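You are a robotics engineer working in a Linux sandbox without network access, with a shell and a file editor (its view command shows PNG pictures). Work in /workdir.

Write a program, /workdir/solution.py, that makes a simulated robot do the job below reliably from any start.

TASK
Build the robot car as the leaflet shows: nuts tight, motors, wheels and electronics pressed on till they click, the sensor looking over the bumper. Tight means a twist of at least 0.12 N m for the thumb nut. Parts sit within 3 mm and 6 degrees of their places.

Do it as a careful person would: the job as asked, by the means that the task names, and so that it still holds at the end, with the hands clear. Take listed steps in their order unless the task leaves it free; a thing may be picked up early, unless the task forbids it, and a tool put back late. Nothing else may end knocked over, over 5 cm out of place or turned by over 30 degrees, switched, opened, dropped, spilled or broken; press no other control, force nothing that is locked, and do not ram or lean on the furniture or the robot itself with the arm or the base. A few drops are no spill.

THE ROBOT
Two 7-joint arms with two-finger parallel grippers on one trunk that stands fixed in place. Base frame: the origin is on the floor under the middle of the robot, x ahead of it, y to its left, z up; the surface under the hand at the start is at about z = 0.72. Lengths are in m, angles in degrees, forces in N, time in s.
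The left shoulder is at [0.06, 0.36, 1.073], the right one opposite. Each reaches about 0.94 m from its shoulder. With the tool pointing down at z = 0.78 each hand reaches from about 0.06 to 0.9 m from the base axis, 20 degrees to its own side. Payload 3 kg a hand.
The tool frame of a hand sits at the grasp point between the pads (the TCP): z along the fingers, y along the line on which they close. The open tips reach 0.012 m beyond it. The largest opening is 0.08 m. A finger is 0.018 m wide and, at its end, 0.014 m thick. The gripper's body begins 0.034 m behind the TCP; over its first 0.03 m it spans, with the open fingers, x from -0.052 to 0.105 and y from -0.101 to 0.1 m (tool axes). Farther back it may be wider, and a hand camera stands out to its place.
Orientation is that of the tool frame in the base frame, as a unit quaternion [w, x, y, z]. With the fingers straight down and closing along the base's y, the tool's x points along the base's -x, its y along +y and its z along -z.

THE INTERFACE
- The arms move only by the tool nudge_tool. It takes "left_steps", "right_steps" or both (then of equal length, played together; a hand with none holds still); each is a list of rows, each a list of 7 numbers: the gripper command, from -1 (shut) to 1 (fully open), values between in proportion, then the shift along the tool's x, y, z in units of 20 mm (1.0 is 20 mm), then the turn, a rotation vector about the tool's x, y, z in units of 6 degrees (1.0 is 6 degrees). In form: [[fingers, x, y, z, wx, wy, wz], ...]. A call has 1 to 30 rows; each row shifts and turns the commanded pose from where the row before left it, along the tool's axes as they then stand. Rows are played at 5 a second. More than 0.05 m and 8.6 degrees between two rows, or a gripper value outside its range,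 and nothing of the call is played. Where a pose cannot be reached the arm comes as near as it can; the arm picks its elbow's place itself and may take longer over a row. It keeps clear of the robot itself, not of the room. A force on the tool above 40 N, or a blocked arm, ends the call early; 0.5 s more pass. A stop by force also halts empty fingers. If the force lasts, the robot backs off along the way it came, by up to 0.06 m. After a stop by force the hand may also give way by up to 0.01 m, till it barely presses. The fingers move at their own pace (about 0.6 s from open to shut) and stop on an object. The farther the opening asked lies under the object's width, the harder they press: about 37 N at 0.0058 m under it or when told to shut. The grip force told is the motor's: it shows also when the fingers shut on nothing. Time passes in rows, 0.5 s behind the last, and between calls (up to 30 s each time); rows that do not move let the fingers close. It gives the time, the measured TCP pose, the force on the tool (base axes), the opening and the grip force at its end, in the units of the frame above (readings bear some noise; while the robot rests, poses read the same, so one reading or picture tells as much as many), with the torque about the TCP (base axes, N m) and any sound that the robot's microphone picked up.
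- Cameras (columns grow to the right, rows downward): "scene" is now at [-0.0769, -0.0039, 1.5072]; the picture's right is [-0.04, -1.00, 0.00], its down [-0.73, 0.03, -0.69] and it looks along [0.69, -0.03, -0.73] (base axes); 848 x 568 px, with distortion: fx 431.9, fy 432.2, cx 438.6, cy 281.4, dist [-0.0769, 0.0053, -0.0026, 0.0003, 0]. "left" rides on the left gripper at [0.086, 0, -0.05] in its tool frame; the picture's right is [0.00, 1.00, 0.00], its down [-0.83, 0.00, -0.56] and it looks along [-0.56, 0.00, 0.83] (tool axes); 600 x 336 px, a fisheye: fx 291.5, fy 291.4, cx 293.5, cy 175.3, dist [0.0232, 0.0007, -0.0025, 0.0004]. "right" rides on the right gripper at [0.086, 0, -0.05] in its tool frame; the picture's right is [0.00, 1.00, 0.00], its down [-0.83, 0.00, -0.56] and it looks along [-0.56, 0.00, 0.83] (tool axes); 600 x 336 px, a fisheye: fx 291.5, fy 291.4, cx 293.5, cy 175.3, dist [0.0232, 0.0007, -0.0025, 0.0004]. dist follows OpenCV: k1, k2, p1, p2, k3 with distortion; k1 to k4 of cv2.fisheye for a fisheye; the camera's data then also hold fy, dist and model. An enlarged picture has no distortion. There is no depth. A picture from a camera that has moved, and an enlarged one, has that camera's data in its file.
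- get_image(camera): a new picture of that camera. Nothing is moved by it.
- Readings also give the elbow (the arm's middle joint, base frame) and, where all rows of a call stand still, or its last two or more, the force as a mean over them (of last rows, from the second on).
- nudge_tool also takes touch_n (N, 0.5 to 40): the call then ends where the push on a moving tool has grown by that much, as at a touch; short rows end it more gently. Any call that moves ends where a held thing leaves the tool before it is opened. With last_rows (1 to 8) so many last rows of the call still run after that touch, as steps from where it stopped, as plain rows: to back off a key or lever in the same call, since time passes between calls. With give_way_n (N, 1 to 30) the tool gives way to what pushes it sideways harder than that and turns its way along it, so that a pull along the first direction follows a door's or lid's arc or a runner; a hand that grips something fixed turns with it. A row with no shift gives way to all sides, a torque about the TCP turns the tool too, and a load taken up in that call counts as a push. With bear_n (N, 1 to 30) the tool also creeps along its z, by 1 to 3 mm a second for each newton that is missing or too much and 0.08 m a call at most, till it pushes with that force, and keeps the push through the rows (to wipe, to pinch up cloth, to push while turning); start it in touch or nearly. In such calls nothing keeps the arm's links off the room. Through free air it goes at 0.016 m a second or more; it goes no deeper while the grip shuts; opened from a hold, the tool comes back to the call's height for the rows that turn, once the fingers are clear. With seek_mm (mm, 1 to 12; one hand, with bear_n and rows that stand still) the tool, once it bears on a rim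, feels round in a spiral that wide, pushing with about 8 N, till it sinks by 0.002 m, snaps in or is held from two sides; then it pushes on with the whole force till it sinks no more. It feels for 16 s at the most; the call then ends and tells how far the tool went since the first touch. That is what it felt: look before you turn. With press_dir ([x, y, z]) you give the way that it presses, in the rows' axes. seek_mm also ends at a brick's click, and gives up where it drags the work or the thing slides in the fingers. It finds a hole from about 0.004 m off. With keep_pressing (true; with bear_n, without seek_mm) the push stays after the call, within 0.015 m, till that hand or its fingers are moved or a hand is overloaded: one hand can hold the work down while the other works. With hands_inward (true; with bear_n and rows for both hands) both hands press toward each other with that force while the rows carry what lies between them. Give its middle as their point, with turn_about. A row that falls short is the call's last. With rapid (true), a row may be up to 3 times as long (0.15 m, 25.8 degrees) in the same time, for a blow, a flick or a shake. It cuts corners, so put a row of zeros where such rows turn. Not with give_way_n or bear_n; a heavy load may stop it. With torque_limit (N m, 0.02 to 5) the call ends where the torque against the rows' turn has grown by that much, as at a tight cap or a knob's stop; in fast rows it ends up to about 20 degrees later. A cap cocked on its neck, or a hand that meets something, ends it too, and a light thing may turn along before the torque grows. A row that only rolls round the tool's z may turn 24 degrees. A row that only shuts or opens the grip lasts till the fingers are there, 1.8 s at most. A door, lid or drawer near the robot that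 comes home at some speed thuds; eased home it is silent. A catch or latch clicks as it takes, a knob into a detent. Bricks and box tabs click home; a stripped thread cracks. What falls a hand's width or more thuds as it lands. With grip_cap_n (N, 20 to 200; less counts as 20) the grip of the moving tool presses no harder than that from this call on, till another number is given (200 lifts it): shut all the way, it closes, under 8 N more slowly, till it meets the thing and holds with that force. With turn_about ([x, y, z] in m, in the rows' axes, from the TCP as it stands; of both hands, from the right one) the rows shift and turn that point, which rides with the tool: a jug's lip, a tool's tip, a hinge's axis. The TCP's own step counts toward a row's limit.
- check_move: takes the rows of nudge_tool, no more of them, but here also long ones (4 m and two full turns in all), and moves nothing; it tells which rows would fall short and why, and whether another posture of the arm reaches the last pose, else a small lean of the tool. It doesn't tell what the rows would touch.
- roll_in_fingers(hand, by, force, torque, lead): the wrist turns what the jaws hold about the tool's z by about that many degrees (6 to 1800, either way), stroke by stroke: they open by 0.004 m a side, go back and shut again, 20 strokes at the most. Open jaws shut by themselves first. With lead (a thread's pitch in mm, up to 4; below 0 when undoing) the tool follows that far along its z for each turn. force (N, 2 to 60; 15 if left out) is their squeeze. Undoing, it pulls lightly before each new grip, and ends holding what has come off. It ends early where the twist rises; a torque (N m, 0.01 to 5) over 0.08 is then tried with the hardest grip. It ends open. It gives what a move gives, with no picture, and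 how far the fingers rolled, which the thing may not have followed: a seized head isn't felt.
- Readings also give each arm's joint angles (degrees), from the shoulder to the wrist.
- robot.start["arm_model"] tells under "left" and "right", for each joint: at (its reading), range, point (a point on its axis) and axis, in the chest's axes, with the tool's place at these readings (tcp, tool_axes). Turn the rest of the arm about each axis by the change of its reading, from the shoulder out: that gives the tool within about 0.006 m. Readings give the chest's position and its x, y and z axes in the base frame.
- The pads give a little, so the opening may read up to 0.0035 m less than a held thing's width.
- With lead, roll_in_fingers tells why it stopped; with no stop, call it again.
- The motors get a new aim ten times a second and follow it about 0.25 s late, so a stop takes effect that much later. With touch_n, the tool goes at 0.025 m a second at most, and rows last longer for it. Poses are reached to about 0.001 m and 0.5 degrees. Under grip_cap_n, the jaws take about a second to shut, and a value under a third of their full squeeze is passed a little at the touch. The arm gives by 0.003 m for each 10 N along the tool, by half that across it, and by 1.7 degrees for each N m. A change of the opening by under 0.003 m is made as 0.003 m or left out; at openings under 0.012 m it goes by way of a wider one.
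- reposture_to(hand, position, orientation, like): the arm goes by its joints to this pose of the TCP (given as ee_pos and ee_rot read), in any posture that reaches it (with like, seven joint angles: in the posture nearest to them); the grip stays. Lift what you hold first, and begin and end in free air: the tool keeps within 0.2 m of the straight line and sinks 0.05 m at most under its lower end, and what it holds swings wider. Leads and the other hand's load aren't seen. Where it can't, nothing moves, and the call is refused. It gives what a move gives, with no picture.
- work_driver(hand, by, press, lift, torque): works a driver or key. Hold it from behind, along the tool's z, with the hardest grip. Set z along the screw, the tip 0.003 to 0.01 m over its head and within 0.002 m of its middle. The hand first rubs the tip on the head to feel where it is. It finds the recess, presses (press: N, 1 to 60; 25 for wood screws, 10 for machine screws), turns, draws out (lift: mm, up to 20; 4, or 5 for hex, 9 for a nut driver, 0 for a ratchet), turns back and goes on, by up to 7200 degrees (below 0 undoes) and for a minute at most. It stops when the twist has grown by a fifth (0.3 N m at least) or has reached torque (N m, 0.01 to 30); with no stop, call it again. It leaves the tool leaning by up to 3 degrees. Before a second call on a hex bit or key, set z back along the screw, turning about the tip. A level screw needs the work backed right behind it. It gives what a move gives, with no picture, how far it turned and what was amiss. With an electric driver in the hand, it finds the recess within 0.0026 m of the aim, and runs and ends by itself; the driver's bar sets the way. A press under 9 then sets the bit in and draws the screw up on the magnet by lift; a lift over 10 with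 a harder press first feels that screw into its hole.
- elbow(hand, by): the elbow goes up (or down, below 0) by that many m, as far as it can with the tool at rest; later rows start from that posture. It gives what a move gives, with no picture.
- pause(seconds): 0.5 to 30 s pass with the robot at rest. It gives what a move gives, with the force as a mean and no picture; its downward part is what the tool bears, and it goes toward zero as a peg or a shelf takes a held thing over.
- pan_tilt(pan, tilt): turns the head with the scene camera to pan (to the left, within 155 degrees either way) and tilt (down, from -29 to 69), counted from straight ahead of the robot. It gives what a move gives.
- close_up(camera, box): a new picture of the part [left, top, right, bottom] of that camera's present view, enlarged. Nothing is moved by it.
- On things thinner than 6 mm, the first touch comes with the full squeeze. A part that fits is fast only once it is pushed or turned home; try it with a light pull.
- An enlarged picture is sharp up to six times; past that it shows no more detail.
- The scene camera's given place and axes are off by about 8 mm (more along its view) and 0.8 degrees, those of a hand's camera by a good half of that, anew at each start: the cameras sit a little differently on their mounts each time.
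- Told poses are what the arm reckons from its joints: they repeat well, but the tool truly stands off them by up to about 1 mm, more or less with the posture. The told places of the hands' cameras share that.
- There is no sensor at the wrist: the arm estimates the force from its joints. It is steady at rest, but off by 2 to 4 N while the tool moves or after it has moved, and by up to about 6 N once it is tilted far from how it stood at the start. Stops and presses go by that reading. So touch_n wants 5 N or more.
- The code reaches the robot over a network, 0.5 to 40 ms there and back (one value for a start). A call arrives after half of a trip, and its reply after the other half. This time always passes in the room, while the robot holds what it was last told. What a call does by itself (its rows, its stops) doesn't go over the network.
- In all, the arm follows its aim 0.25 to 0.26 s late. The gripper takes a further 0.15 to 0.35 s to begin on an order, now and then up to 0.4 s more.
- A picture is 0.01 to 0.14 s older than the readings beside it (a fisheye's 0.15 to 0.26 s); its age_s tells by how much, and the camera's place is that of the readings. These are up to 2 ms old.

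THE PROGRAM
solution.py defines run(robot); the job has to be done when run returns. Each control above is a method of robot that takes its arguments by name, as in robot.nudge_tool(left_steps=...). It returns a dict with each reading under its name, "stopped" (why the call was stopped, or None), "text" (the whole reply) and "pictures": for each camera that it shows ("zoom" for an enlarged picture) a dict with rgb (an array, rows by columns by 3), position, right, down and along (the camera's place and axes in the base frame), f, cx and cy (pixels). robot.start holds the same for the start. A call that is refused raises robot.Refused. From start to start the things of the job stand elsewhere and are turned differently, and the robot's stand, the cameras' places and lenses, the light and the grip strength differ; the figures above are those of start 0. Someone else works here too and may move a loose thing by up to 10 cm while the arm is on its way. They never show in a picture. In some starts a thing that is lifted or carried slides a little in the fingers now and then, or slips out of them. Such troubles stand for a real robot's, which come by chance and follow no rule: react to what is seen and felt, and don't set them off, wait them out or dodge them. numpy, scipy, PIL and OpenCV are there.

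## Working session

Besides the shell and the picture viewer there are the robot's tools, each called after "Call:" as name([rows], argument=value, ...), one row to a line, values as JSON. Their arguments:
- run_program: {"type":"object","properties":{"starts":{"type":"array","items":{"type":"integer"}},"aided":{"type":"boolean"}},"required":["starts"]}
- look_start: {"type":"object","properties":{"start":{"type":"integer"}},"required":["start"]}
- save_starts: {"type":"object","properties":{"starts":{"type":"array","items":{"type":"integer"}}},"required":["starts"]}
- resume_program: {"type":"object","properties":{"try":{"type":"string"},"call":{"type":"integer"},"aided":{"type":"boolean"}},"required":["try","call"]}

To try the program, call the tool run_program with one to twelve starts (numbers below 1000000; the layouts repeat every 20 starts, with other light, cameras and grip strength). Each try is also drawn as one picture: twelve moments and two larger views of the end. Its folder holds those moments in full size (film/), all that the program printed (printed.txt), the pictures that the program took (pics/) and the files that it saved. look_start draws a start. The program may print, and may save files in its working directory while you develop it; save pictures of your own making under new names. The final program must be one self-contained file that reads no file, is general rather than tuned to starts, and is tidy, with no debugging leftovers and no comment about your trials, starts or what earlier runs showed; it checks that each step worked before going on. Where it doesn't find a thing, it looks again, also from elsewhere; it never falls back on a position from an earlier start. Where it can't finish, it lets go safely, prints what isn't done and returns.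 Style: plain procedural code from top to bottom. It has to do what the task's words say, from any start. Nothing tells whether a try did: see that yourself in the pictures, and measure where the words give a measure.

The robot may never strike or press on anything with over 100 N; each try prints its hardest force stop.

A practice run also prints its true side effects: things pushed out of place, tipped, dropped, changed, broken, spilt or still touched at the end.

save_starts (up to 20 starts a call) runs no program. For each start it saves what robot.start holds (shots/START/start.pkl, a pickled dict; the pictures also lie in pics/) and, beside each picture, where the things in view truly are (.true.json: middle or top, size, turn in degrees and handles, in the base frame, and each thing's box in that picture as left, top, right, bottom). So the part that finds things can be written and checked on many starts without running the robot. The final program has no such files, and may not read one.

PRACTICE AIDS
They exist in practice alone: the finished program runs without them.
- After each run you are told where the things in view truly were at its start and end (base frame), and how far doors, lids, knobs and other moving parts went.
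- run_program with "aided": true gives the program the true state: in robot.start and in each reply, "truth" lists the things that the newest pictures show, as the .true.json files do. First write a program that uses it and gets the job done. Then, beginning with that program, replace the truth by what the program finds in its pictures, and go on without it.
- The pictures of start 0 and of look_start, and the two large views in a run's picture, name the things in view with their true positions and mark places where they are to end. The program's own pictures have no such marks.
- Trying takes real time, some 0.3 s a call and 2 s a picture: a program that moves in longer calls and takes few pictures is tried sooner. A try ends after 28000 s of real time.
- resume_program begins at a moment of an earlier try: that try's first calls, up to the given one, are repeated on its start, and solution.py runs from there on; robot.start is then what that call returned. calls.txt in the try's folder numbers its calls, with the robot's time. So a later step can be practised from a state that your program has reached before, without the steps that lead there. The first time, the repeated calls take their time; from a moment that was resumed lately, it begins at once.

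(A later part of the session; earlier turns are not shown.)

```bash
cd /workdir; cat src/a_shapes.py src/a_zparts.py
```

```text
"""Builds the robot car of the leaflet.

Every part is a small model of convex pieces. The head camera finds the parts by colour and outline, the hand cameras
measure them by fitting the models' edges, and a planner picks a grip that can be reached and touches nothing else.
Lengths are in mm and angles in degrees; a pose is a 4 x 4 matrix. In each part's own axes z is up and -x is the
car's front.
"""
import contextlib
import itertools

import cv2
import numpy as np
from numpy.linalg import inv, norm
from scipy.optimize import least_squares
from scipy.spatial import ConvexHull
from scipy.spatial.transform import Rotation

HANDS = ("left", "right")
SIDE = {"left": 1, "right": -1}
UP = np.array([0.0, 0.0, 1.0])
MAT = (-160, 160, -305, 305)  # the mat's edges in its own x and y
MAT_RIM = 5.0  # how far the board under the mat stands out
LEAFLET_FOOT = 180.0  # in the mat's x; the leaflet leans back from there
LEAFLET_SLOPE = 0.42
TABLE = 720.0
PLATE_OVER_MAT = 28.0
MAT_OVER_TABLE = 20.0
OVER_LOOSE_PARTS = 36.0  # the least height over the mat at which a part is carried
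CLEARANCE = 126.0  # the height over the mat at which the fingertips travel

# What is known of the robot and the table at present; filled by run().
now = {}


class Trouble(Exception):
    """A step did not go as it should, and is worth another try."""


class Defeat(Exception):
    """The job cannot be finished."""


# ---------------------------------------------------------------- poses

def frame(shift=(0, 0, 0), turn=(0, 0, 0)):
    pose = np.eye(4)
    pose[:3, :3] = Rotation.from_rotvec(turn, degrees=True).as_matrix()
    pose[:3, 3] = shift
    return pose


def about(axis, angle):
    return frame(turn=np.eye(3)["xyz".index(axis)] * angle)


def apply(pose, points):
    return np.asarray(points, float) @ pose[:3, :3].T + pose[:3, 3]


def turn_of(pose):
    return Rotation.from_matrix(pose[:3, :3]).as_rotvec(degrees=True)


def placed(pose, position):
    pose = pose.copy()
    pose[:3, 3] = position
    return pose


def stepped(pose, step):
    """The pose shifted by step[:3] and turned by step[3:] about its own origin, both in the outer axes."""
    return placed(frame(turn=step[3:]) @ pose, pose[:3, 3] + step[:3])


def step_between(start, end):
    return np.r_[end[:3, 3] - start[:3, 3], turn_of(end @ inv(start))]


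def levelled(pose, height):
    """The pose upright and at that height."""
    return frame(np.r_[pose[:2, 3], height], UP * np.degrees(np.arctan2(pose[1, 0], pose[0, 0])))


def lifted(pose, height):
    return frame(UP * height) @ pose


def lean_of(pose):
    return np.degrees(np.arccos(np.clip(pose[2, 2], -1, 1)))


DOWN = about("y", 180)


# ---------------------------------------------------------------- shapes

def outline(u0, u1, v0, v1, radius=0.0):
    if not radius:
        return np.array([[u0, v0], [u1, v0], [u1, v1], [u0, v1]], float)
    corners = ((u1 - radius, v1 - radius), (u0 + radius, v1 - radius), (u0 + radius, v0 + radius),
               (u1 - radius, v0 + radius))
    angles = [np.radians(np.linspace(0, 90, 6) + 90 * k) for k in range(4)]
    return np.vstack([corner + radius * np.c_[np.cos(a), np.sin(a)] for corner, a in zip(corners, angles)])


def circle(u, v, radius):
    angles = np.linspace(0, 2 * np.pi, 32 if radius > 4 else 16, endpoint=False)
    return np.c_[u + radius * np.cos(angles), v + radius * np.sin(angles)]


def level(flat, height, axis=2):
    return np.insert(np.asarray(flat, float), axis, height, axis=1)


def prism(flat, low, high, axis=2):
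    return np.r_[level(flat, low, axis), level(flat, high, axis)]


def box(x0, x1, y0, y1, z0, z1, radius=0.0):
    return prism(outline(x0, x1, y0, y1, radius), z0, z1)


def bevelled(x0, x1, y0, y1, z0, z1, radius):
    ways = np.array([way for way in itertools.product((-1, 0, 1), repeat=3) if any(way)])
    core = box(x0 + radius, x1 - radius, y0 + radius, y1 - radius, z0 + radius, z1 - radius)
    return np.vstack(core[:, None] + radius * ways / norm(ways, axis=1)[:, None])


def rod(u, v, profile, axis=2):
    return np.vstack([level(circle(u, v, radius), height, axis) for height, radius in profile])


def pocket(x0, x1, y0, y1, z0, z1):
    """Four walls with a lead-in at the top."""
    walls = []
    for axis, ends, span in ((1, (x0, x1), (y0, y1)), (0, (y0, y1), (x0, x1))):
        for end, inward in zip(ends, (1, -1)):
            section = [(end, z0), (end + 2 * inward, z0), (end + 2 * inward, z1 - 2.5), (end + 0.8 * inward, z1),
                       (end, z1)]
            walls.append(("soft", prism(section, *span, axis)))
    return walls


def mark(flat, height, axis=2, facing=1):
    return "mark", level(flat, height, axis), np.eye(3)[axis] * facing


def build(pieces):
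    """Edges and solids of a shape. A 'hard' piece shows its creases, a 'soft' one only its silhouette, a 'plain' one
    shows nothing and only hides, and a 'mark' is a flat outline."""
    edges, solids, corners, wires = [], [], [], []
    for style, points, *facing in pieces:
        if style == "mark":
            edges += [(*a, *b, *facing[0], *facing[0], 1) for a, b in zip(points, np.roll(points, -1, 0))]
            wires.append(points)
            continue
        hull = ConvexHull(points)
        planes = hull.equations
        solids.append(np.unique(planes.round(5), axis=0))
        corners.append(points[hull.vertices])
        for face, k in itertools.product(range(len(planes)), range(3)):
            other = hull.neighbors[face, k]
            bend = planes[face, :3] @ planes[other, :3]
            if other > face and bend < 0.99995:
                a, b = points[np.delete(hull.simplices[face], k)]
                wires.append(np.linspace(a, b, int(norm(b - a) / 4) + 2))
                if style != "plain":
                    edges.append((*a, *b, *planes[face, :3], *planes[other, :3], style == "hard" and bend < 0.6))
    edges = np.array(edges, float).reshape(-1, 13)
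    points = np.unique(np.vstack(wires).round(2), axis=0)
    middle = (points.min(0) + points.max(0)) / 2
    return dict(a=edges[:, :3], b=edges[:, 3:6], faces=(edges[:, 6:9], edges[:, 9:12]), crease=edges[:, 12] > 0,
                solids=solids, corners=corners, points=points, middle=middle,
                radius=norm(points - middle, axis=1).max())


def combined(members):
    """One shape out of several, each given with its pose."""
    def stacked(take):
        return np.vstack([take(shape, pose) for shape, pose in members])

    whole = {key: stacked(lambda shape, pose: apply(pose, shape[key])) for key in ("a", "b", "points")}
    return dict(whole, faces=[stacked(lambda shape, pose: shape["faces"][k] @ pose[:3, :3].T) for k in (0, 1)],
                crease=np.concatenate([shape["crease"] for shape, _ in members]), middle=np.zeros(3),
                solids=[planes @ inv(pose) for shape, pose in members for planes in shape["solids"]],
                radius=norm(whole["points"], axis=1).max())


STUDS = [(x, y) for x in (78, -66) for y in (19, -19)]
STUD_TOP = 37.4


def chassis_shape():
    pieces = [("hard", box(-96, 96, -50, 50, -3.5, 0, 8.3)), mark(circle(-60, 0, 2.7), 0), mark(circle(36, 0, 2.7), 0)]
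    pieces += pocket(-53, -10.7, -36.7, 36.7, 0, 5.5)
    for x, y in STUDS:
        pieces += [("soft", rod(x, y, [(27.5, 2.5), (35.65, 2.5), (STUD_TOP, 1.4)])),
                   ("plain", rod(x, y, [(0, 2.3), (27.5, 2.3)])), mark(circle(x, y, 1.4), STUD_TOP + 0.01)]
    for y in (38, -38):
        pieces += pocket(14.5, 81, y - 11.85, y + 11.85, 0, 5.6) + [mark(outline(24, 60, y - 7.5, y + 7.5), 0)]
    pieces += [("soft", rod(-88, y, [(0, 2.45), (6.8, 2.45), (8.8, 1.45)])) for y in (32, -32)]
    return build(pieces)


def motor_shape(side):
    def can(x0, x1, radius, half):
        angles = np.linspace(-1, 1, 7) * np.arcsin(half / radius)
        arc = radius * np.c_[np.sin(angles), np.cos(angles)]
        return "soft", prism(np.r_[arc, -arc] + (0, 11.1), x0, x1, 0)

    shaft = [(side * y, radius) for y, radius in ((13.3, 2.75), (20.8, 2.75), (22.6, 1.75))]
    return build([("soft", prism(outline(-30.5, 5.9, 0, 22.2, 2.6), -9.45, 9.45, 1)),
                  can(5.9, 17.6, 11.1, 8.76), can(17.6, 30.75, 10, 7.74),
                  ("soft", rod(-19.5, 11.1, [(side * 9.45, 4.2), (side * 13.3, 4.2)], 1)),
                  ("soft", rod(-19.5, 11.1, shaft, 1)), mark(outline(-14, -1, -9.45, 9.45), 22.3)]
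                 + [mark(outline(-14, -1, 3, 22.2), 9.55 * s, 1, s) for s in (1, -1)])


def wheel_shape():
    """The hub's bore is on the side of -y."""
    half = [(12.25, 29.7), (11.75, 30.75), (7.95, 32.6)]
    return build([("soft", rod(0, 0, half + [(0, 33.1)] + [(-y, r) for y, r in half], 1))]
                 + [mark(circle(0, 0, radius), 12.8, 1) for radius in (24.8, 22.9)]
                 + [mark(circle(0, 0, radius), -12.8, 1, -1) for radius in (24.8, 21.6, 5.9, 2.8)])


def battery_shape():
    rings = [level(outline(-18.7 + k, 18.7 - k, k, 19.3 - k, 9.6 - k), y, 1)
             for y, k in ((-33.9, 1.2), (-32.7, 0), (32.7, 0), (33.9, 1.2))]
    return build([("soft", np.vstack(rings)), mark(outline(-8.5, 8.5, -22, 22), 19.35)])


def deck_shape():
    pieces = [("hard", box(-84, 84, -28, 28, 0, 3.4, 6))] + pocket(-48.8, -22.2, -8.42, 8.42, 3.4, 10)
    for s in (1, -1):
        pieces += [("soft", box(-55, 55, s * 25.7, s * 28, 3.4, 9.4))]
        pieces += [mark(circle(x, s * 19, 2.83), 3.4) for x in (-72, 72)]
        for x in (0, 52):
            pieces += [("hard", rod(x, s * 19, [(3.4, 2.95), (12.25, 2.95)])),
                       ("soft", rod(x, s * 19, [(12.25, 1.47), (15.7, 1.47), (17.2, 0.7)]))]
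    return build(pieces)


def servo_shape():
    return build([("soft", bevelled(-11.58, 11.58, -6, 6, 0, 22.3, 0.88)),
                  ("soft", bevelled(-15.8, 15.8, -6, 6, 15.46, 18.1, 0.5)),
                  ("hard", rod(-5.5, 0, [(22.3, 5.9), (26, 5.9)])), ("soft", rod(1.15, 0, [(22.3, 2.7), (26, 2.7)])),
                  ("soft", rod(-5.5, 0, [(26, 2.35), (30.1, 2.35), (31.2, 1.48)]))])


def board_shape():
    return build([("hard", box(-30, 30, -24, 24, 0, 1.6, 3)), ("soft", box(-19.3, 19.3, 19.3, 23.75, 1.6, 10)),
                  ("soft", box(-14.25, 14.25, -23.75, -19.3, 1.6, 10)), ("soft", box(22.8, 30.15, -4.4, 4.4, 1.6, 4.8)),
                  mark(outline(-3, 9, -6, 6), 2.9), mark(circle(14, -11, 2.4), 7.6)]
                 + [mark(circle(x, y, 1.75), 1.6) for x in (26, -26) for y in (19, -19)])


def shield_shape():
    return build([("hard", box(-26, 26, -24, 24, 8.2, 9.86, 2.5)), ("soft", box(-17.7, 17.7, 20.2, 22.7, 9.86, 16.2)),
                  ("soft", box(-12.6, 12.6, -22.7, -20.2, 9.86, 16.2)), ("hard", box(-24.9, -16.9, -21, 21, 9.86, 18.9)),
                  ("soft", box(-5, 13, -10, 10, 9.86, 18.7)), ("plain", box(-17, 17, 21.1, 21.8, 0, 8.2)),
                  ("plain", box(-12, 12, -21.8, -21.1, 0, 8.2))]
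                 + [mark(circle(-20.9, y, 1.9), 19) for y in np.arange(-17.5, 18, 7)])


def sensor_shape():
    pieces = [("hard", box(-10, 10.2, -13, 13, 1, 6.3, 3)), ("plain", box(-9, 9, -12, 12, 0, 1)),
              ("hard", box(-0.25, 1.1, -22.2, 22.2, 8.3, 28.9)),
              ("hard", prism(outline(-23.4, 23.4, 7.8, 29.6, 1), 1.1, 4.9, 0))]
    for y in (13, -13):
        pieces += [("soft", rod(y, 18.6, [(-12.2, 8), (-0.25, 8)], 0)), mark(circle(y, 18.6, 6.4), -12.21, 0, -1)]
    return build(pieces)


def spacer_shape():
    return build([("soft", rod(0, 0, [(0, 5.95), (0.3, 6.1), (25.7, 6.1), (26, 5.95)]))]
                 + [mark(circle(0, 0, radius), 13 + s * z, 2, s) for radius, z in ((5.95, 13), (3.65, 13), (2.65, 12.2))
                    for s in (1, -1)])


def nut_shape():
    return build([("hard", rod(0, 0, [(1.7, 8.75), (10.6, 8.75)])), ("hard", rod(0, 0, [(0, 6.3), (1.7, 6.3)])),
                  mark(circle(0, 0, 2.65), 10.6), mark(circle(0, 0, 2.65), 0, 2, -1)])


def finger_shape():
    """The finger on the side of +y, with its pad at y = 0."""
    return build([("plain", box(-9, 9, 0, 14.2, -6.1, 12)), ("plain", box(-10.5, 10.5, 11, 26, -34, -22)),
                  ("plain", np.r_[level(outline(-9, 9, 8.5, 14.2), -6.1), level(outline(-10.5, 10.5, 18, 26), -22)])])


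SHAPES = {
    "chassis": chassis_shape(), "red motor": motor_shape(1), "blue motor": motor_shape(-1), "wheel": wheel_shape(),
    "bumper": build([("hard", box(-6.5, 6.5, -45.9, 45.9, 0, 13.8, 5.2))]
                    + [mark(circle(0, y, 2.94), 13.8) for y in (32, -32)]),
    "battery": battery_shape(), "spacer": spacer_shape(), "deck": deck_shape(),
    "nut": nut_shape(), "servo": servo_shape(), "board": board_shape(), "shield": shield_shape(),
    "sensor": sensor_shape(), "finger": finger_shape(),
    "palm": build([("plain", box(-25, 25, -101, 101, -110, -34)), ("plain", box(-52, -25, -18, 18, -85, -42)),
                   ("plain", box(25, 106, -15, 15, -95, -45)), ("plain", box(-50, 50, -50, 50, -230, -110))]),
    "cradle": build([("plain", box(-26, 26, -20, 20, -33, -18))]),
    "block": build([("plain", box(-22, 22, -17, 17, -7.4, 0))]), "peg": build([("plain", rod(0, 0, [(0, 2), (9, 2)]))]),
}


# ---------------------------------------------------------------- the kit

def across(width, tip, x=0.0):
    """Grips that close along the part's y, as (x of the pads, height of the fingertips, facing, width)."""
    return [(x, tip, facing, width) for facing in (0, 180)]


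def along(width, tip, x=0.0):
    return [(x, tip, facing, width) for facing in (90, -90)]


def all_round(width, tip):
    return [(0.0, tip, facing, width) for facing in range(0, 360, 15)]


# colour, share: the colour that covers at least that share of the part in a picture; band: a second colour.
# period: the turn about the upright after which it looks the same. stands: the height of its origin over the mat.
# lead: how far it goes from where it first meets the car to its seat. rests: how far short of the seat it stays under
# a light push. clicks: it is pressed from there till it clicks. holder: what it waits in or on.
MOTOR = dict(colour="yellow", share=0.25, period=360, stands=0, lead=5.6, rests=1.5, clicks=True,
             grips=along(61.2, 7) + across(18.9, 7) + across(18.9, 14, -5))
PARTS = {
    "chassis": dict(period=360),
    "deck": dict(colour="white", share=0.5, period=360, stands=0, grips=across(56, 1.2), lead=11.4, rests=0),
    "wheel": dict(colour="black", share=0.5, period=180, stands=33, grips=along(66, -7), lead=10, rests=1.5, clicks=True,
                  holder="cradle"),
    "battery": dict(colour="blue", share=0.3, period=180, stands=0, grips=along(37.4, 7) + across(67.8, 7), lead=5.5,
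                    rests=0),
    "board": dict(colour="green", share=0.2, period=360, stands=7.4, grips=across(48, -0.5) + across(47.5, 2), lead=5,
                  rests=1.5, clicks=True, holder="block"),
    "shield": dict(colour="purple", share=0.08, period=360, stands=0, grips=across(45.4, 10.8), lead=5.5, rests=1.3,
                   clicks=True),
    "bumper": dict(colour="black", share=0.6, period=180, stands=0, grips=along(13, 2.5), lead=8.8, rests=0),
    "red motor": dict(MOTOR, band="red"),
    "blue motor": dict(MOTOR, band="blue"),
    "servo": dict(colour="blue", share=0.4, period=360, stands=0, grips=across(12, 9) + along(31.6, 12.8), lead=6.6,
                  rests=1.5, clicks=True),
    "sensor": dict(colour="white", share=0.1, period=360, stands=0, grips=across(46.8, 12, 2), lead=5, rests=1.2,
                   clicks=True),
    "spacer": dict(colour="black", share=0.6, period=1, stands=0, grips=all_round(12.2, 12), lead=STUD_TOP, rests=0,
                   holder="peg"),
    "nut": dict(colour="brass", share=0.25, period=1, stands=0, grips=all_round(17.7, 3), lead=8, rests=5.5),
}
COUNT = {"wheel": 2, "spacer": 4, "nut": 4}

PITCH = 0.8
TIGHT = 0.22  # N m; well over the twist asked for, since the arm only estimates it
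SWING = 36  # the fingers keep off the deck's rails and posts within this turn either way from a nut's seat

# The leaflet's steps: the part, what it goes on, and its seat there.
STEPS = [
    ("red motor", "chassis", frame((47.75, 38, 0))), ("blue motor", "chassis", frame((47.75, -38, 0))),
    ("wheel", "red motor", frame((-19.5, 25.6, 11.1))), ("wheel", "blue motor", frame((-19.5, -25.6, 11.1), UP * 180)),
    ("bumper", "chassis", frame((-88, 0, 0))), ("battery", "chassis", frame((-31.85, 0, 0))),
    *[("spacer", "chassis", frame((x, y, 0))) for x, y in STUDS], ("deck", "chassis", frame((6, 0, 26))),
    *[("nut", "chassis", frame((x, y, 29.4), UP * np.copysign(5.5, y))) for x, y in STUDS],
    ("servo", "deck", frame((-35.5, 0, 3.4))), ("board", "deck", frame((26, 0, 12.25))),
    ("shield", "board", frame((0, 0, 4.55))), ("sensor", "servo", frame((-5.5, 0, 26))),
]
```

```bash
cd /workdir; cat src/b_vision.py
```

```text
# ---------------------------------------------------------------- fitting shapes to pictures

def camera_pose(picture):
    axes = np.c_[picture["right"], picture["down"], picture["along"]]
    return frame(np.array(picture["position"]) * 1000, Rotation.from_matrix(axes).as_rotvec(degrees=True))


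def view_of(picture, told, mount):
    """A picture made ready for fitting. 'told' is the camera's pose as the robot gives it, 'eye' the corrected one."""
    image = cv2.GaussianBlur(np.sqrt(picture["rgb"].astype(np.float32) / 255 + 0.01) * 255, (0, 0), 0.7)
    return dict(told=told, eye=told @ mount, f=picture["f"], rgb=picture["rgb"], image=image,
                centre=np.array([picture["cx"], picture["cy"]]), blockers=[])


def project(view, points):
    seen = apply(inv(view["eye"]), points)
    return view["centre"] + view["f"] * seen[..., :2] / np.maximum(seen[..., 2:], 1)


def ray_point(view, pixel, height):
    """Where the ray of that pixel meets the level plane at that height."""
    ray = view["eye"][:3, :3] @ np.r_[(pixel - view["centre"]) / view["f"], 1]
    return view["eye"][:3, 3] + ray * (height - view["eye"][2, 3]) / ray[2]


def in_picture(view, pixels):
    return ((pixels > 4) & (pixels < np.array(view["image"].shape[1::-1]) - 5)).all(1)


def pixel_size(view, shape, pose):
    return max(apply(inv(view["eye"]) @ pose, shape["middle"])[2], 30) / view["f"]


def hidden(shape, eye, points, grow):
    rays = points - eye
    length = norm(rays, axis=1)
    result = np.zeros(len(points), bool)
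    off_axis = norm(np.cross(rays, shape["middle"] - eye), axis=1) / length
    near = np.nonzero(off_axis < shape["radius"] + 2)[0]
    for planes in shape["solids"] if len(near) else ():
        slope = rays[near] @ planes[:, :3].T + 1e-9
        hit = -(planes[:, :3] @ eye + planes[:, 3] - grow) / slope
        enter, leave = np.where(slope < 0, hit, -np.inf).max(1), np.where(slope > 0, hit, np.inf).min(1)
        result[near] |= (enter < leave) & (enter * length[near] < length[near] - 0.25) & (leave > 0)
    return result


def visible_edges(view, shape, pose, gap=4.0):
    """Points on the edges that the view should show: where they are, their pixels and the edges' normals there."""
    eye = apply(inv(pose), view["eye"][:3, 3])
    first, second = (((eye - shape["a"]) * face).sum(1) > 0 for face in shape["faces"])
    shown = (first != second) | (first & second & shape["crease"])
    a, b = shape["a"][shown], shape["b"][shown]
    span = project(view, apply(pose, b)) - project(view, apply(pose, a))
    lengths = np.clip(norm(span, axis=1), 1e-6, 2000)
    ends = np.r_[0, np.cumsum(lengths)]
    stops = np.arange(gap / 2, ends[-1], gap)
    edge = np.searchsorted(ends, stops) - 1
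    local = a[edge] + (b - a)[edge] * ((stops - ends[edge]) / lengths[edge])[:, None]
    points = apply(pose, local)
    pixels = project(view, points)
    keep = in_picture(view, pixels)
    raised = local + (shape["faces"][0] * (shape["faces"][0] == shape["faces"][1]).all(1)[:, None])[shown][edge]
    keep[keep] = ~hidden(shape, eye, raised[keep], -0.05)
    for other, where, grow in view["blockers"]:
        back = inv(where)
        keep[keep] = ~hidden(other, apply(back, view["eye"][:3, 3]), apply(back, points[keep]), grow)
    normals = span[edge[keep]][:, ::-1] * (-1, 1)
    return points[keep], pixels[keep], normals / (norm(normals, axis=1)[:, None] + 1e-9)


def nearest_edges(image, pixels, normals, reach):
    """For each point, how far along its normal the picture's best edge lies, and how strong that is."""
    steps = np.arange(-reach - 1.5, reach + 1.51, 0.5)
    profile = 0
    for aside in (-1.5, 0, 1.5):
        at = (pixels + aside * normals[:, ::-1] * (1, -1))[:, None] + steps[None, :, None] * normals[:, None]
        profile += cv2.remap(image, at.astype(np.float32), None, cv2.INTER_LINEAR, borderMode=cv2.BORDER_REPLICATE) / 3
    slope, steps = norm(profile[:, 4:] - profile[:, :-4], axis=2), steps[3:-3]
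    before, here, after = slope[:, :-2], slope[:, 1:-1], slope[:, 2:]
    merit = ((here >= before) & (here > after)) * here / (here + 15) * np.exp(-0.5 * (steps / reach) ** 2)
    best = np.arange(len(pixels)), merit.argmax(1)
    fine = 0.25 * (before - after)[best] / np.minimum((before - 2 * here + after)[best], -1e-6)
    found = merit[best] > 0
    return np.where(found, steps[best[1]] + fine, 0), np.where(found, here[best], 0)


def edge_equations(view, shape, pose, reach):
    """Weighted least-squares rows that tie a small step of the pose to the edges found within reach pixels."""
    points, pixels, normals = visible_edges(view, shape, pose)
    if len(points) < 8:
        return np.zeros((0, 6)), np.zeros(0)
    offsets, strength = nearest_edges(view["image"], pixels, normals, reach)
    seen = apply(inv(view["eye"]), points)
    pull = np.c_[normals, -(normals * seen[:, :2]).sum(1) / seen[:, 2]] * (view["f"] / seen[:, 2:])
    pull = pull @ view["eye"][:3, :3].T
    noise = np.hypot(0.5, 0.15 / pixel_size(view, shape, pose)) * np.sqrt(max(len(points) / 60, 1))
    weight = np.clip(strength / 15, 0, 1) / np.sqrt(1 + (3 * offsets / reach) ** 2) / noise
    return np.c_[pull, np.radians(np.cross(points - pose[:3, 3], pull))] * weight[:, None], offsets * weight


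def fit(views, shape, guess, spread, reach=2.5, start=None):
    """The pose that lays the shape's edges on those of the pictures. It keeps near the guess by spread (three shifts
    and three turns) and looks for edges up to reach mm away."""
    pose = guess if start is None else start
    stiffness = np.diag(1 / np.array(spread, float))
    for distance in np.geomspace(reach, min(reach, 0.5), 7):
        parts = [edge_equations(view, shape, pose, max(distance / pixel_size(view, shape, pose), 2)) for view in views]
        rows = np.vstack([p[0] for p in parts] + [stiffness])
        wanted = np.concatenate([p[1] for p in parts] + [stiffness @ step_between(pose, guess)])
        pose = stepped(pose, np.linalg.lstsq(rows, wanted, rcond=None)[0])
    return pose


def edge_maps(image):
    """How clearly each pixel is an edge, from 0 to 1, for twelve directions of the edge's normal."""
    across, down = (cv2.Sobel(image, cv2.CV_32F, *order, scale=0.25) for order in ((1, 0), (0, 1)))
    xx, xy, yy = (cv2.GaussianBlur((a * b).sum(2), (0, 0), 0.8) for a, b in ((across, across), (across, down),
                                                                             (down, down)))
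    noise = float(np.sqrt(np.median(xx + yy)))
    maps = []
    for angle in np.arange(12) * np.pi / 12:
        c, s = float(np.cos(angle)), float(np.sin(angle))
        along = np.maximum(c * c * xx + 2 * c * s * xy + s * s * yy, 0)
        clear = np.maximum(np.sqrt(along) - 2 * np.sqrt(np.maximum(xx + yy - along, 0)) - 0.5 * noise, 0)
        maps.append(clear / (clear + 2 * noise + 2))
    return np.array(maps)


def direction_bins(normals):
    return np.round(np.arctan2(normals[:, 1], normals[:, 0]) * 12 / np.pi).astype(int) % 12


def shrunk(view, scale):
    """The view at a lower resolution, with its edge maps."""
    scale = min(1.0, 2 ** (np.round(2 * np.log2(scale)) / 2))
    sizes = view.setdefault("sizes", {})
    if scale not in sizes:
        image = cv2.resize(view["image"], None, fx=scale, fy=scale, interpolation=cv2.INTER_AREA)
        sizes[scale] = dict(image=image, maps=edge_maps(image))
    return dict(view, f=view["f"] * scale, centre=(view["centre"] + 0.5) * scale - 0.5, **sizes[scale])


def edge_matches(view, shape, pose):
    """How clearly the picture shows each bit of the shape's edges at that pose, from 0 to 1."""
    small = shrunk(view, pixel_size(view, shape, pose) / 0.3)
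    _, pixels, normals = visible_edges(small, shape, pose, 2.0)
    column, row = np.round(pixels).astype(int).T
    return small["maps"][direction_bins(normals), row, column]


def agreement(view, shape, pose):
    matches = edge_matches(view, shape, pose)
    return matches.sum() / max(len(matches), 30)


def search(view, shape, guesses, reach, keep=1):
    """Slides each guessed pose over the picture by up to reach mm; the best few, moved level to where they match."""
    small = shrunk(view, pixel_size(view, shape, guesses[0]) / max(shape["radius"] / 50, 0.5))
    limit = int(reach / pixel_size(small, shape, guesses[0])) + 1
    maps = np.pad(small["maps"], ((0, 0), (limit, limit), (limit, limit)))
    windows = np.lib.stride_tricks.sliding_window_view(maps, (2 * limit + 1,) * 2, (1, 2))
    found = []
    for pose in guesses:
        _, pixels, normals = visible_edges(small, shape, pose)
        column, row = np.round(pixels).astype(int).T
        votes = cv2.GaussianBlur(windows[direction_bins(normals), row, column].sum(0), (0, 0), 0.7)
        shift = np.array(np.unravel_index(votes.argmax(), votes.shape))[::-1] - limit
        middle = apply(pose, shape["middle"])
        moved = ray_point(small, project(small, middle) + shift, middle[2]) - middle
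        found.append((votes.max() / (len(pixels) + 10), frame(moved) @ pose))
    return [pose for _, pose in sorted(found, key=lambda f: -f[0])[:keep]]


def locate(view, shape, guesses, spread, reach, keep=1):
    """The best match near the guesses, as (agreement, pose)."""
    poses = [fit([view], shape, pose, spread) for pose in search(view, shape, guesses, reach, keep)]
    return max(((agreement(view, shape, pose), pose) for pose in poses), key=lambda f: f[0])


def best_fit(views, shape, guess, spread, starts):
    """Of the fits from those starts, the one that agrees best with all views, as (agreement, pose)."""
    found = []
    for pose in starts:
        for reach in (2.5, 1):
            pose = fit(views, shape, placed(guess, np.r_[pose[:2, 3], guess[2, 3]]), spread, reach, pose)
        found.append((np.mean([agreement(view, shape, pose) for view in views]), pose))
    return max(found, key=lambda f: f[0])


def fit_mount(sightings, car, car_spread, mount_spread):
    """The chassis' pose and the camera's error on its mount that explain where each view shows the chassis."""
    sure = [np.linalg.qr(edge_equations(view, SHAPES["chassis"], seen, 2)[0], "r") for view, seen in sightings]

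    def misfit(x):
        pose, mount = stepped(car, x[:6]), frame(x[6:9], x[9:])
        return np.concatenate([weight @ step_between(seen, view["eye"] @ inv(view["told"] @ mount) @ pose)
                               for weight, (view, seen) in zip(sure, sightings)] + [x / np.r_[car_spread, mount_spread]])

    x = least_squares(misfit, least_squares(misfit, np.zeros(12)).x, loss="soft_l1", f_scale=3).x
    return stepped(car, x[:6]), frame(x[6:9], x[9:])
```

```bash
cd /workdir; cat src/c_robot.py
```

```text
# ---------------------------------------------------------------- moving and taking pictures

def remember(reply):
    """Keeps a reply's readings."""
    for hand in HANDS:
        if hand + "_ee_pos" in reply:
            w, x, y, z = reply[hand + "_ee_rot"]
            turn = Rotation.from_quat([x, y, z, w]).as_rotvec(degrees=True)
            now["tool"][hand] = frame(np.array(reply[hand + "_ee_pos"]) * 1000, turn)
            now["width"][hand] = reply[hand + "_width"] * 1000
            now["joints"][hand] = np.array(reply[hand + "_joint angles"])
    now["heard"] += str(reply.get("heard", ""))
    return reply


def call(control, **arguments):
    return remember(getattr(now["robot"], control)(**arguments))


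def stretch(hand, pose):
    """The distance from the shoulder to the wrist for this pose of the tool."""
    arm = apply(pose, (0, 0, -207)) - now["shoulder"][hand]
    along = arm @ pose[:3, 2]
    return np.hypot(np.sqrt(arm @ arm - along ** 2) - 88, along)


def twist(hand, pose):
    """How far the last joint stands from the middle of its range, and the tool's heading counted without wrapping."""
    arm = apply(pose, (0, 0, -207)) - now["shoulder"][hand]
    middle = np.degrees(np.arctan2(arm[1], arm[0])) - 45 * SIDE[hand]
    heading = np.degrees(np.arctan2(-pose[0, 1] - pose[1, 0], pose[1, 1] - pose[0, 0]))
    off = (heading - middle + 180) % 360 - 180
    return off, middle + off


def reachable(hand, pose):
    return 230 < stretch(hand, pose) < 712 and abs(twist(hand, pose)[0]) < 155


def row(opening, step=np.zeros(6)):
    return [float(v) for v in (opening / 40 - 1, *(step[:3] / 20), *(step[3:] / 6))]


def roll(opening, angle):
    return row(opening, np.r_[np.zeros(5), angle])


def held_by(hand):
    return next((thing for thing in now["things"] if thing["on"] == hand), None)


def line(hand, start, goal, pace):
    """Poses along a straight line, with the wrist turning the way that keeps it off its stop."""
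    ends = []
    for pose in (start, goal):
        heading = twist(hand, pose)[1]
        ends.append(np.r_[pose[:3, 3], turn_of(pose @ inv(about("z", heading) @ DOWN)), heading])
    span = ends[1] - ends[0]
    count = int(max(norm(span[:3]) / pace, (norm(span[3:6]) + abs(span[6])) / 8)) + 1
    return [frame(at[:3], at[3:6]) @ about("z", at[6]) @ DOWN for at in np.linspace(*ends, count + 1)[1:]]


def backed(tool, distance):
    """The tool drawn up along its pads."""
    way = UP - tool[:3, 1] * tool[2, 1]
    return frame(way / norm(way) * distance) @ tool


def within_reach(hand, pose):
    """The pose, shifted level if it is too near or too far for the arm."""
    while not 250 < stretch(hand, pose) < 700:
        inward = (now["shoulder"][hand] - pose[:3, 3]) * (0.02, 0.02, 0)
        pose = frame(inward * np.sign(stretch(hand, pose) - 500)) @ pose
    return pose


def play(hand, rows, **options):
    for first in range(0, len(rows), 30):
        reply = call("nudge_tool", **{hand + "_steps": rows[first:first + 30]}, **options)
        thing = held_by(hand)
        if thing is not None and now["width"][hand] < thing["width"] - 4:
            thing.update(on=None, pose=pose_of(thing))
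            raise Trouble(f"the {thing['kind']} slipped out of the fingers")
        if reply["stopped"]:
            break
    return reply


def move(hand, *goals, pace=45, rest=2, **options):
    """Goes through the poses in turn and rests for so many rows."""
    poses = [now["tool"][hand]]
    for goal in goals:
        poses += line(hand, poses[-1], goal, pace)
    steps = [step_between(np.eye(4), inv(a) @ b) for a, b in zip(poses, poses[1:])] + [np.zeros(6)] * rest
    return play(hand, [row(now["opening"][hand], step) for step in steps], **options)


def settle(hand, goal):
    """Goes to the pose as exactly as the arm can."""
    for _ in range(4):
        miss = np.abs(step_between(now["tool"][hand], goal))
        if miss[:3].max() < 0.55 and miss[3:].max() < 0.35:
            break
        move(hand, goal)
    return norm(step_between(now["tool"][hand], goal)[:3]) < 2


def press(hand, way, force, **options):
    direction = [float(v) for v in now["tool"][hand][:3, :3].T @ way]
    return play(hand, [row(now["opening"][hand])] * 8, bear_n=force, press_dir=direction, **options)


def withdraw(hand):
    move(hand, backed(now["tool"][hand], 42), pace=10)


def set_opening(hand, opening):
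    now["opening"][hand] = min(opening, 80)
    play(hand, [row(now["opening"][hand])] * 3)


def go(hand, *goals, pace=45):
    """A move through free air."""
    reply = move(hand, *goals, pace=pace)
    if reply["stopped"] or norm(now["tool"][hand][:3, 3] - goals[-1][:3, 3]) > 12:
        raise Trouble(f"the {hand} hand did not get through: {reply['stopped'] or 'out of reach'}")


def mat_height():
    return now["mat"][2, 3]


def aloft(tool):
    """The tool's pose, raised till the whole hand is over everything on the mat."""
    return lifted(tool, max(mat_height() + CLEARANCE - apply(tool, hand_points(80))[:, 2].min(), 0))


def cross(hand, goal):
    """Up over everything on the mat, across, and down to the pose."""
    start = now["tool"][hand]
    far = norm(goal[:2, 3] - start[:2, 3]) > 15 or norm(step_between(start, goal)[3:]) > 10
    go(hand, *([aloft(start), aloft(goal), goal] if far else [goal]))


def park(hand):
    """To the hand's own side, out of the head camera's view. The elbow wanders with time and is brought back."""
    spot = placed(DOWN, now["shoulder"][hand] + (340, 130 * SIDE[hand], -40))
    if norm(now["tool"][hand][:3, 3] - spot[:3, 3]) > 20:
        cross(hand, spot)
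    posture = now["parked"].setdefault(hand, now["joints"][hand])
    if np.abs(now["joints"][hand] - posture).max() > 12:
        with contextlib.suppress(now["robot"].Refused):
            call("reposture_to", hand=hand, position=(spot[:3, 3] / 1000).tolist(), orientation=[0, 0, 1, 0],
                 like=posture.tolist())


def park_both():
    for hand in HANDS:
        park(hand)


def travel(hand, goal):
    for other in HANDS:
        if other != hand:
            park(other)
    cross(hand, goal)


def fingers(tool, width):
    return [(SHAPES["finger"], tool @ about("z", angle) @ frame((0, width / 2, 0))) for angle in (0, 180)]


def hand_shapes(tool, width):
    return fingers(tool, width) + [(SHAPES["palm"], tool)]


def hand_points(width):
    return np.vstack([apply(pose, shape["points"]) for shape, pose in hand_shapes(np.eye(4), width)])


def snap(camera, points, margin=8):
    """An enlarged picture of those points."""
    wide = now["wide"][camera]
    eye = camera_pose(wide) if camera == "scene" else now["tool"][camera] @ now["lens"][camera]
    seen = apply(inv(eye @ now["mount"][camera]), points)
    aside = norm(seen[:, :2], axis=1) + 1e-9
    angle = np.minimum(np.arctan2(aside, seen[:, 2]), 1.2)
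    radius = angle if wide.get("model") == "fisheye" else np.tan(angle) * (1 + wide["dist"][0] * angle ** 2)
    pixels = (wide["cx"], wide["cy"]) + wide["f"] * seen[:, :2] * (radius / aside)[:, None]
    size, spare = np.array(wide["rgb"].shape[1::-1]), margin * wide["f"] / norm(seen, axis=1).min()
    low, high = np.clip(pixels.min(0) - spare, 0, size), np.clip(pixels.max(0) + spare, 0, size)
    half = np.maximum((high - low) / 2, 45)
    centre = np.clip((low + high) / 2, half, size - half)
    reply = call("close_up", camera=camera, box=[int(v) for v in (*(centre - half), *(centre + half))])
    picture = reply["pictures"]["zoom"]
    return view_of(picture, placed(camera_pose(picture), eye[:3, 3]), now["mount"][camera])


def blockers(apart=None):
    return [(SHAPES[thing["kind"]], pose_of(thing), 0.4) for thing in now["things"] if thing is not apart]


def look(hand, points, apart=None, margin=8):
    """A hand's picture of those points, with its fingers and all but one thing noted as what may hide them."""
    own = [(*finger, 0.8) for finger in fingers(now["tool"][hand], now["width"][hand])]
    view = snap(hand, points, margin)
    view["blockers"] = blockers(apart) + own
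    return view


def pose_of(thing):
    """A thing's 'pose' counts from the hand or the thing that it is 'on', or else from the base."""
    on = thing["on"]
    return thing["pose"] if on is None else (now["tool"][on] if on in HANDS else pose_of(on)) @ thing["pose"]
```

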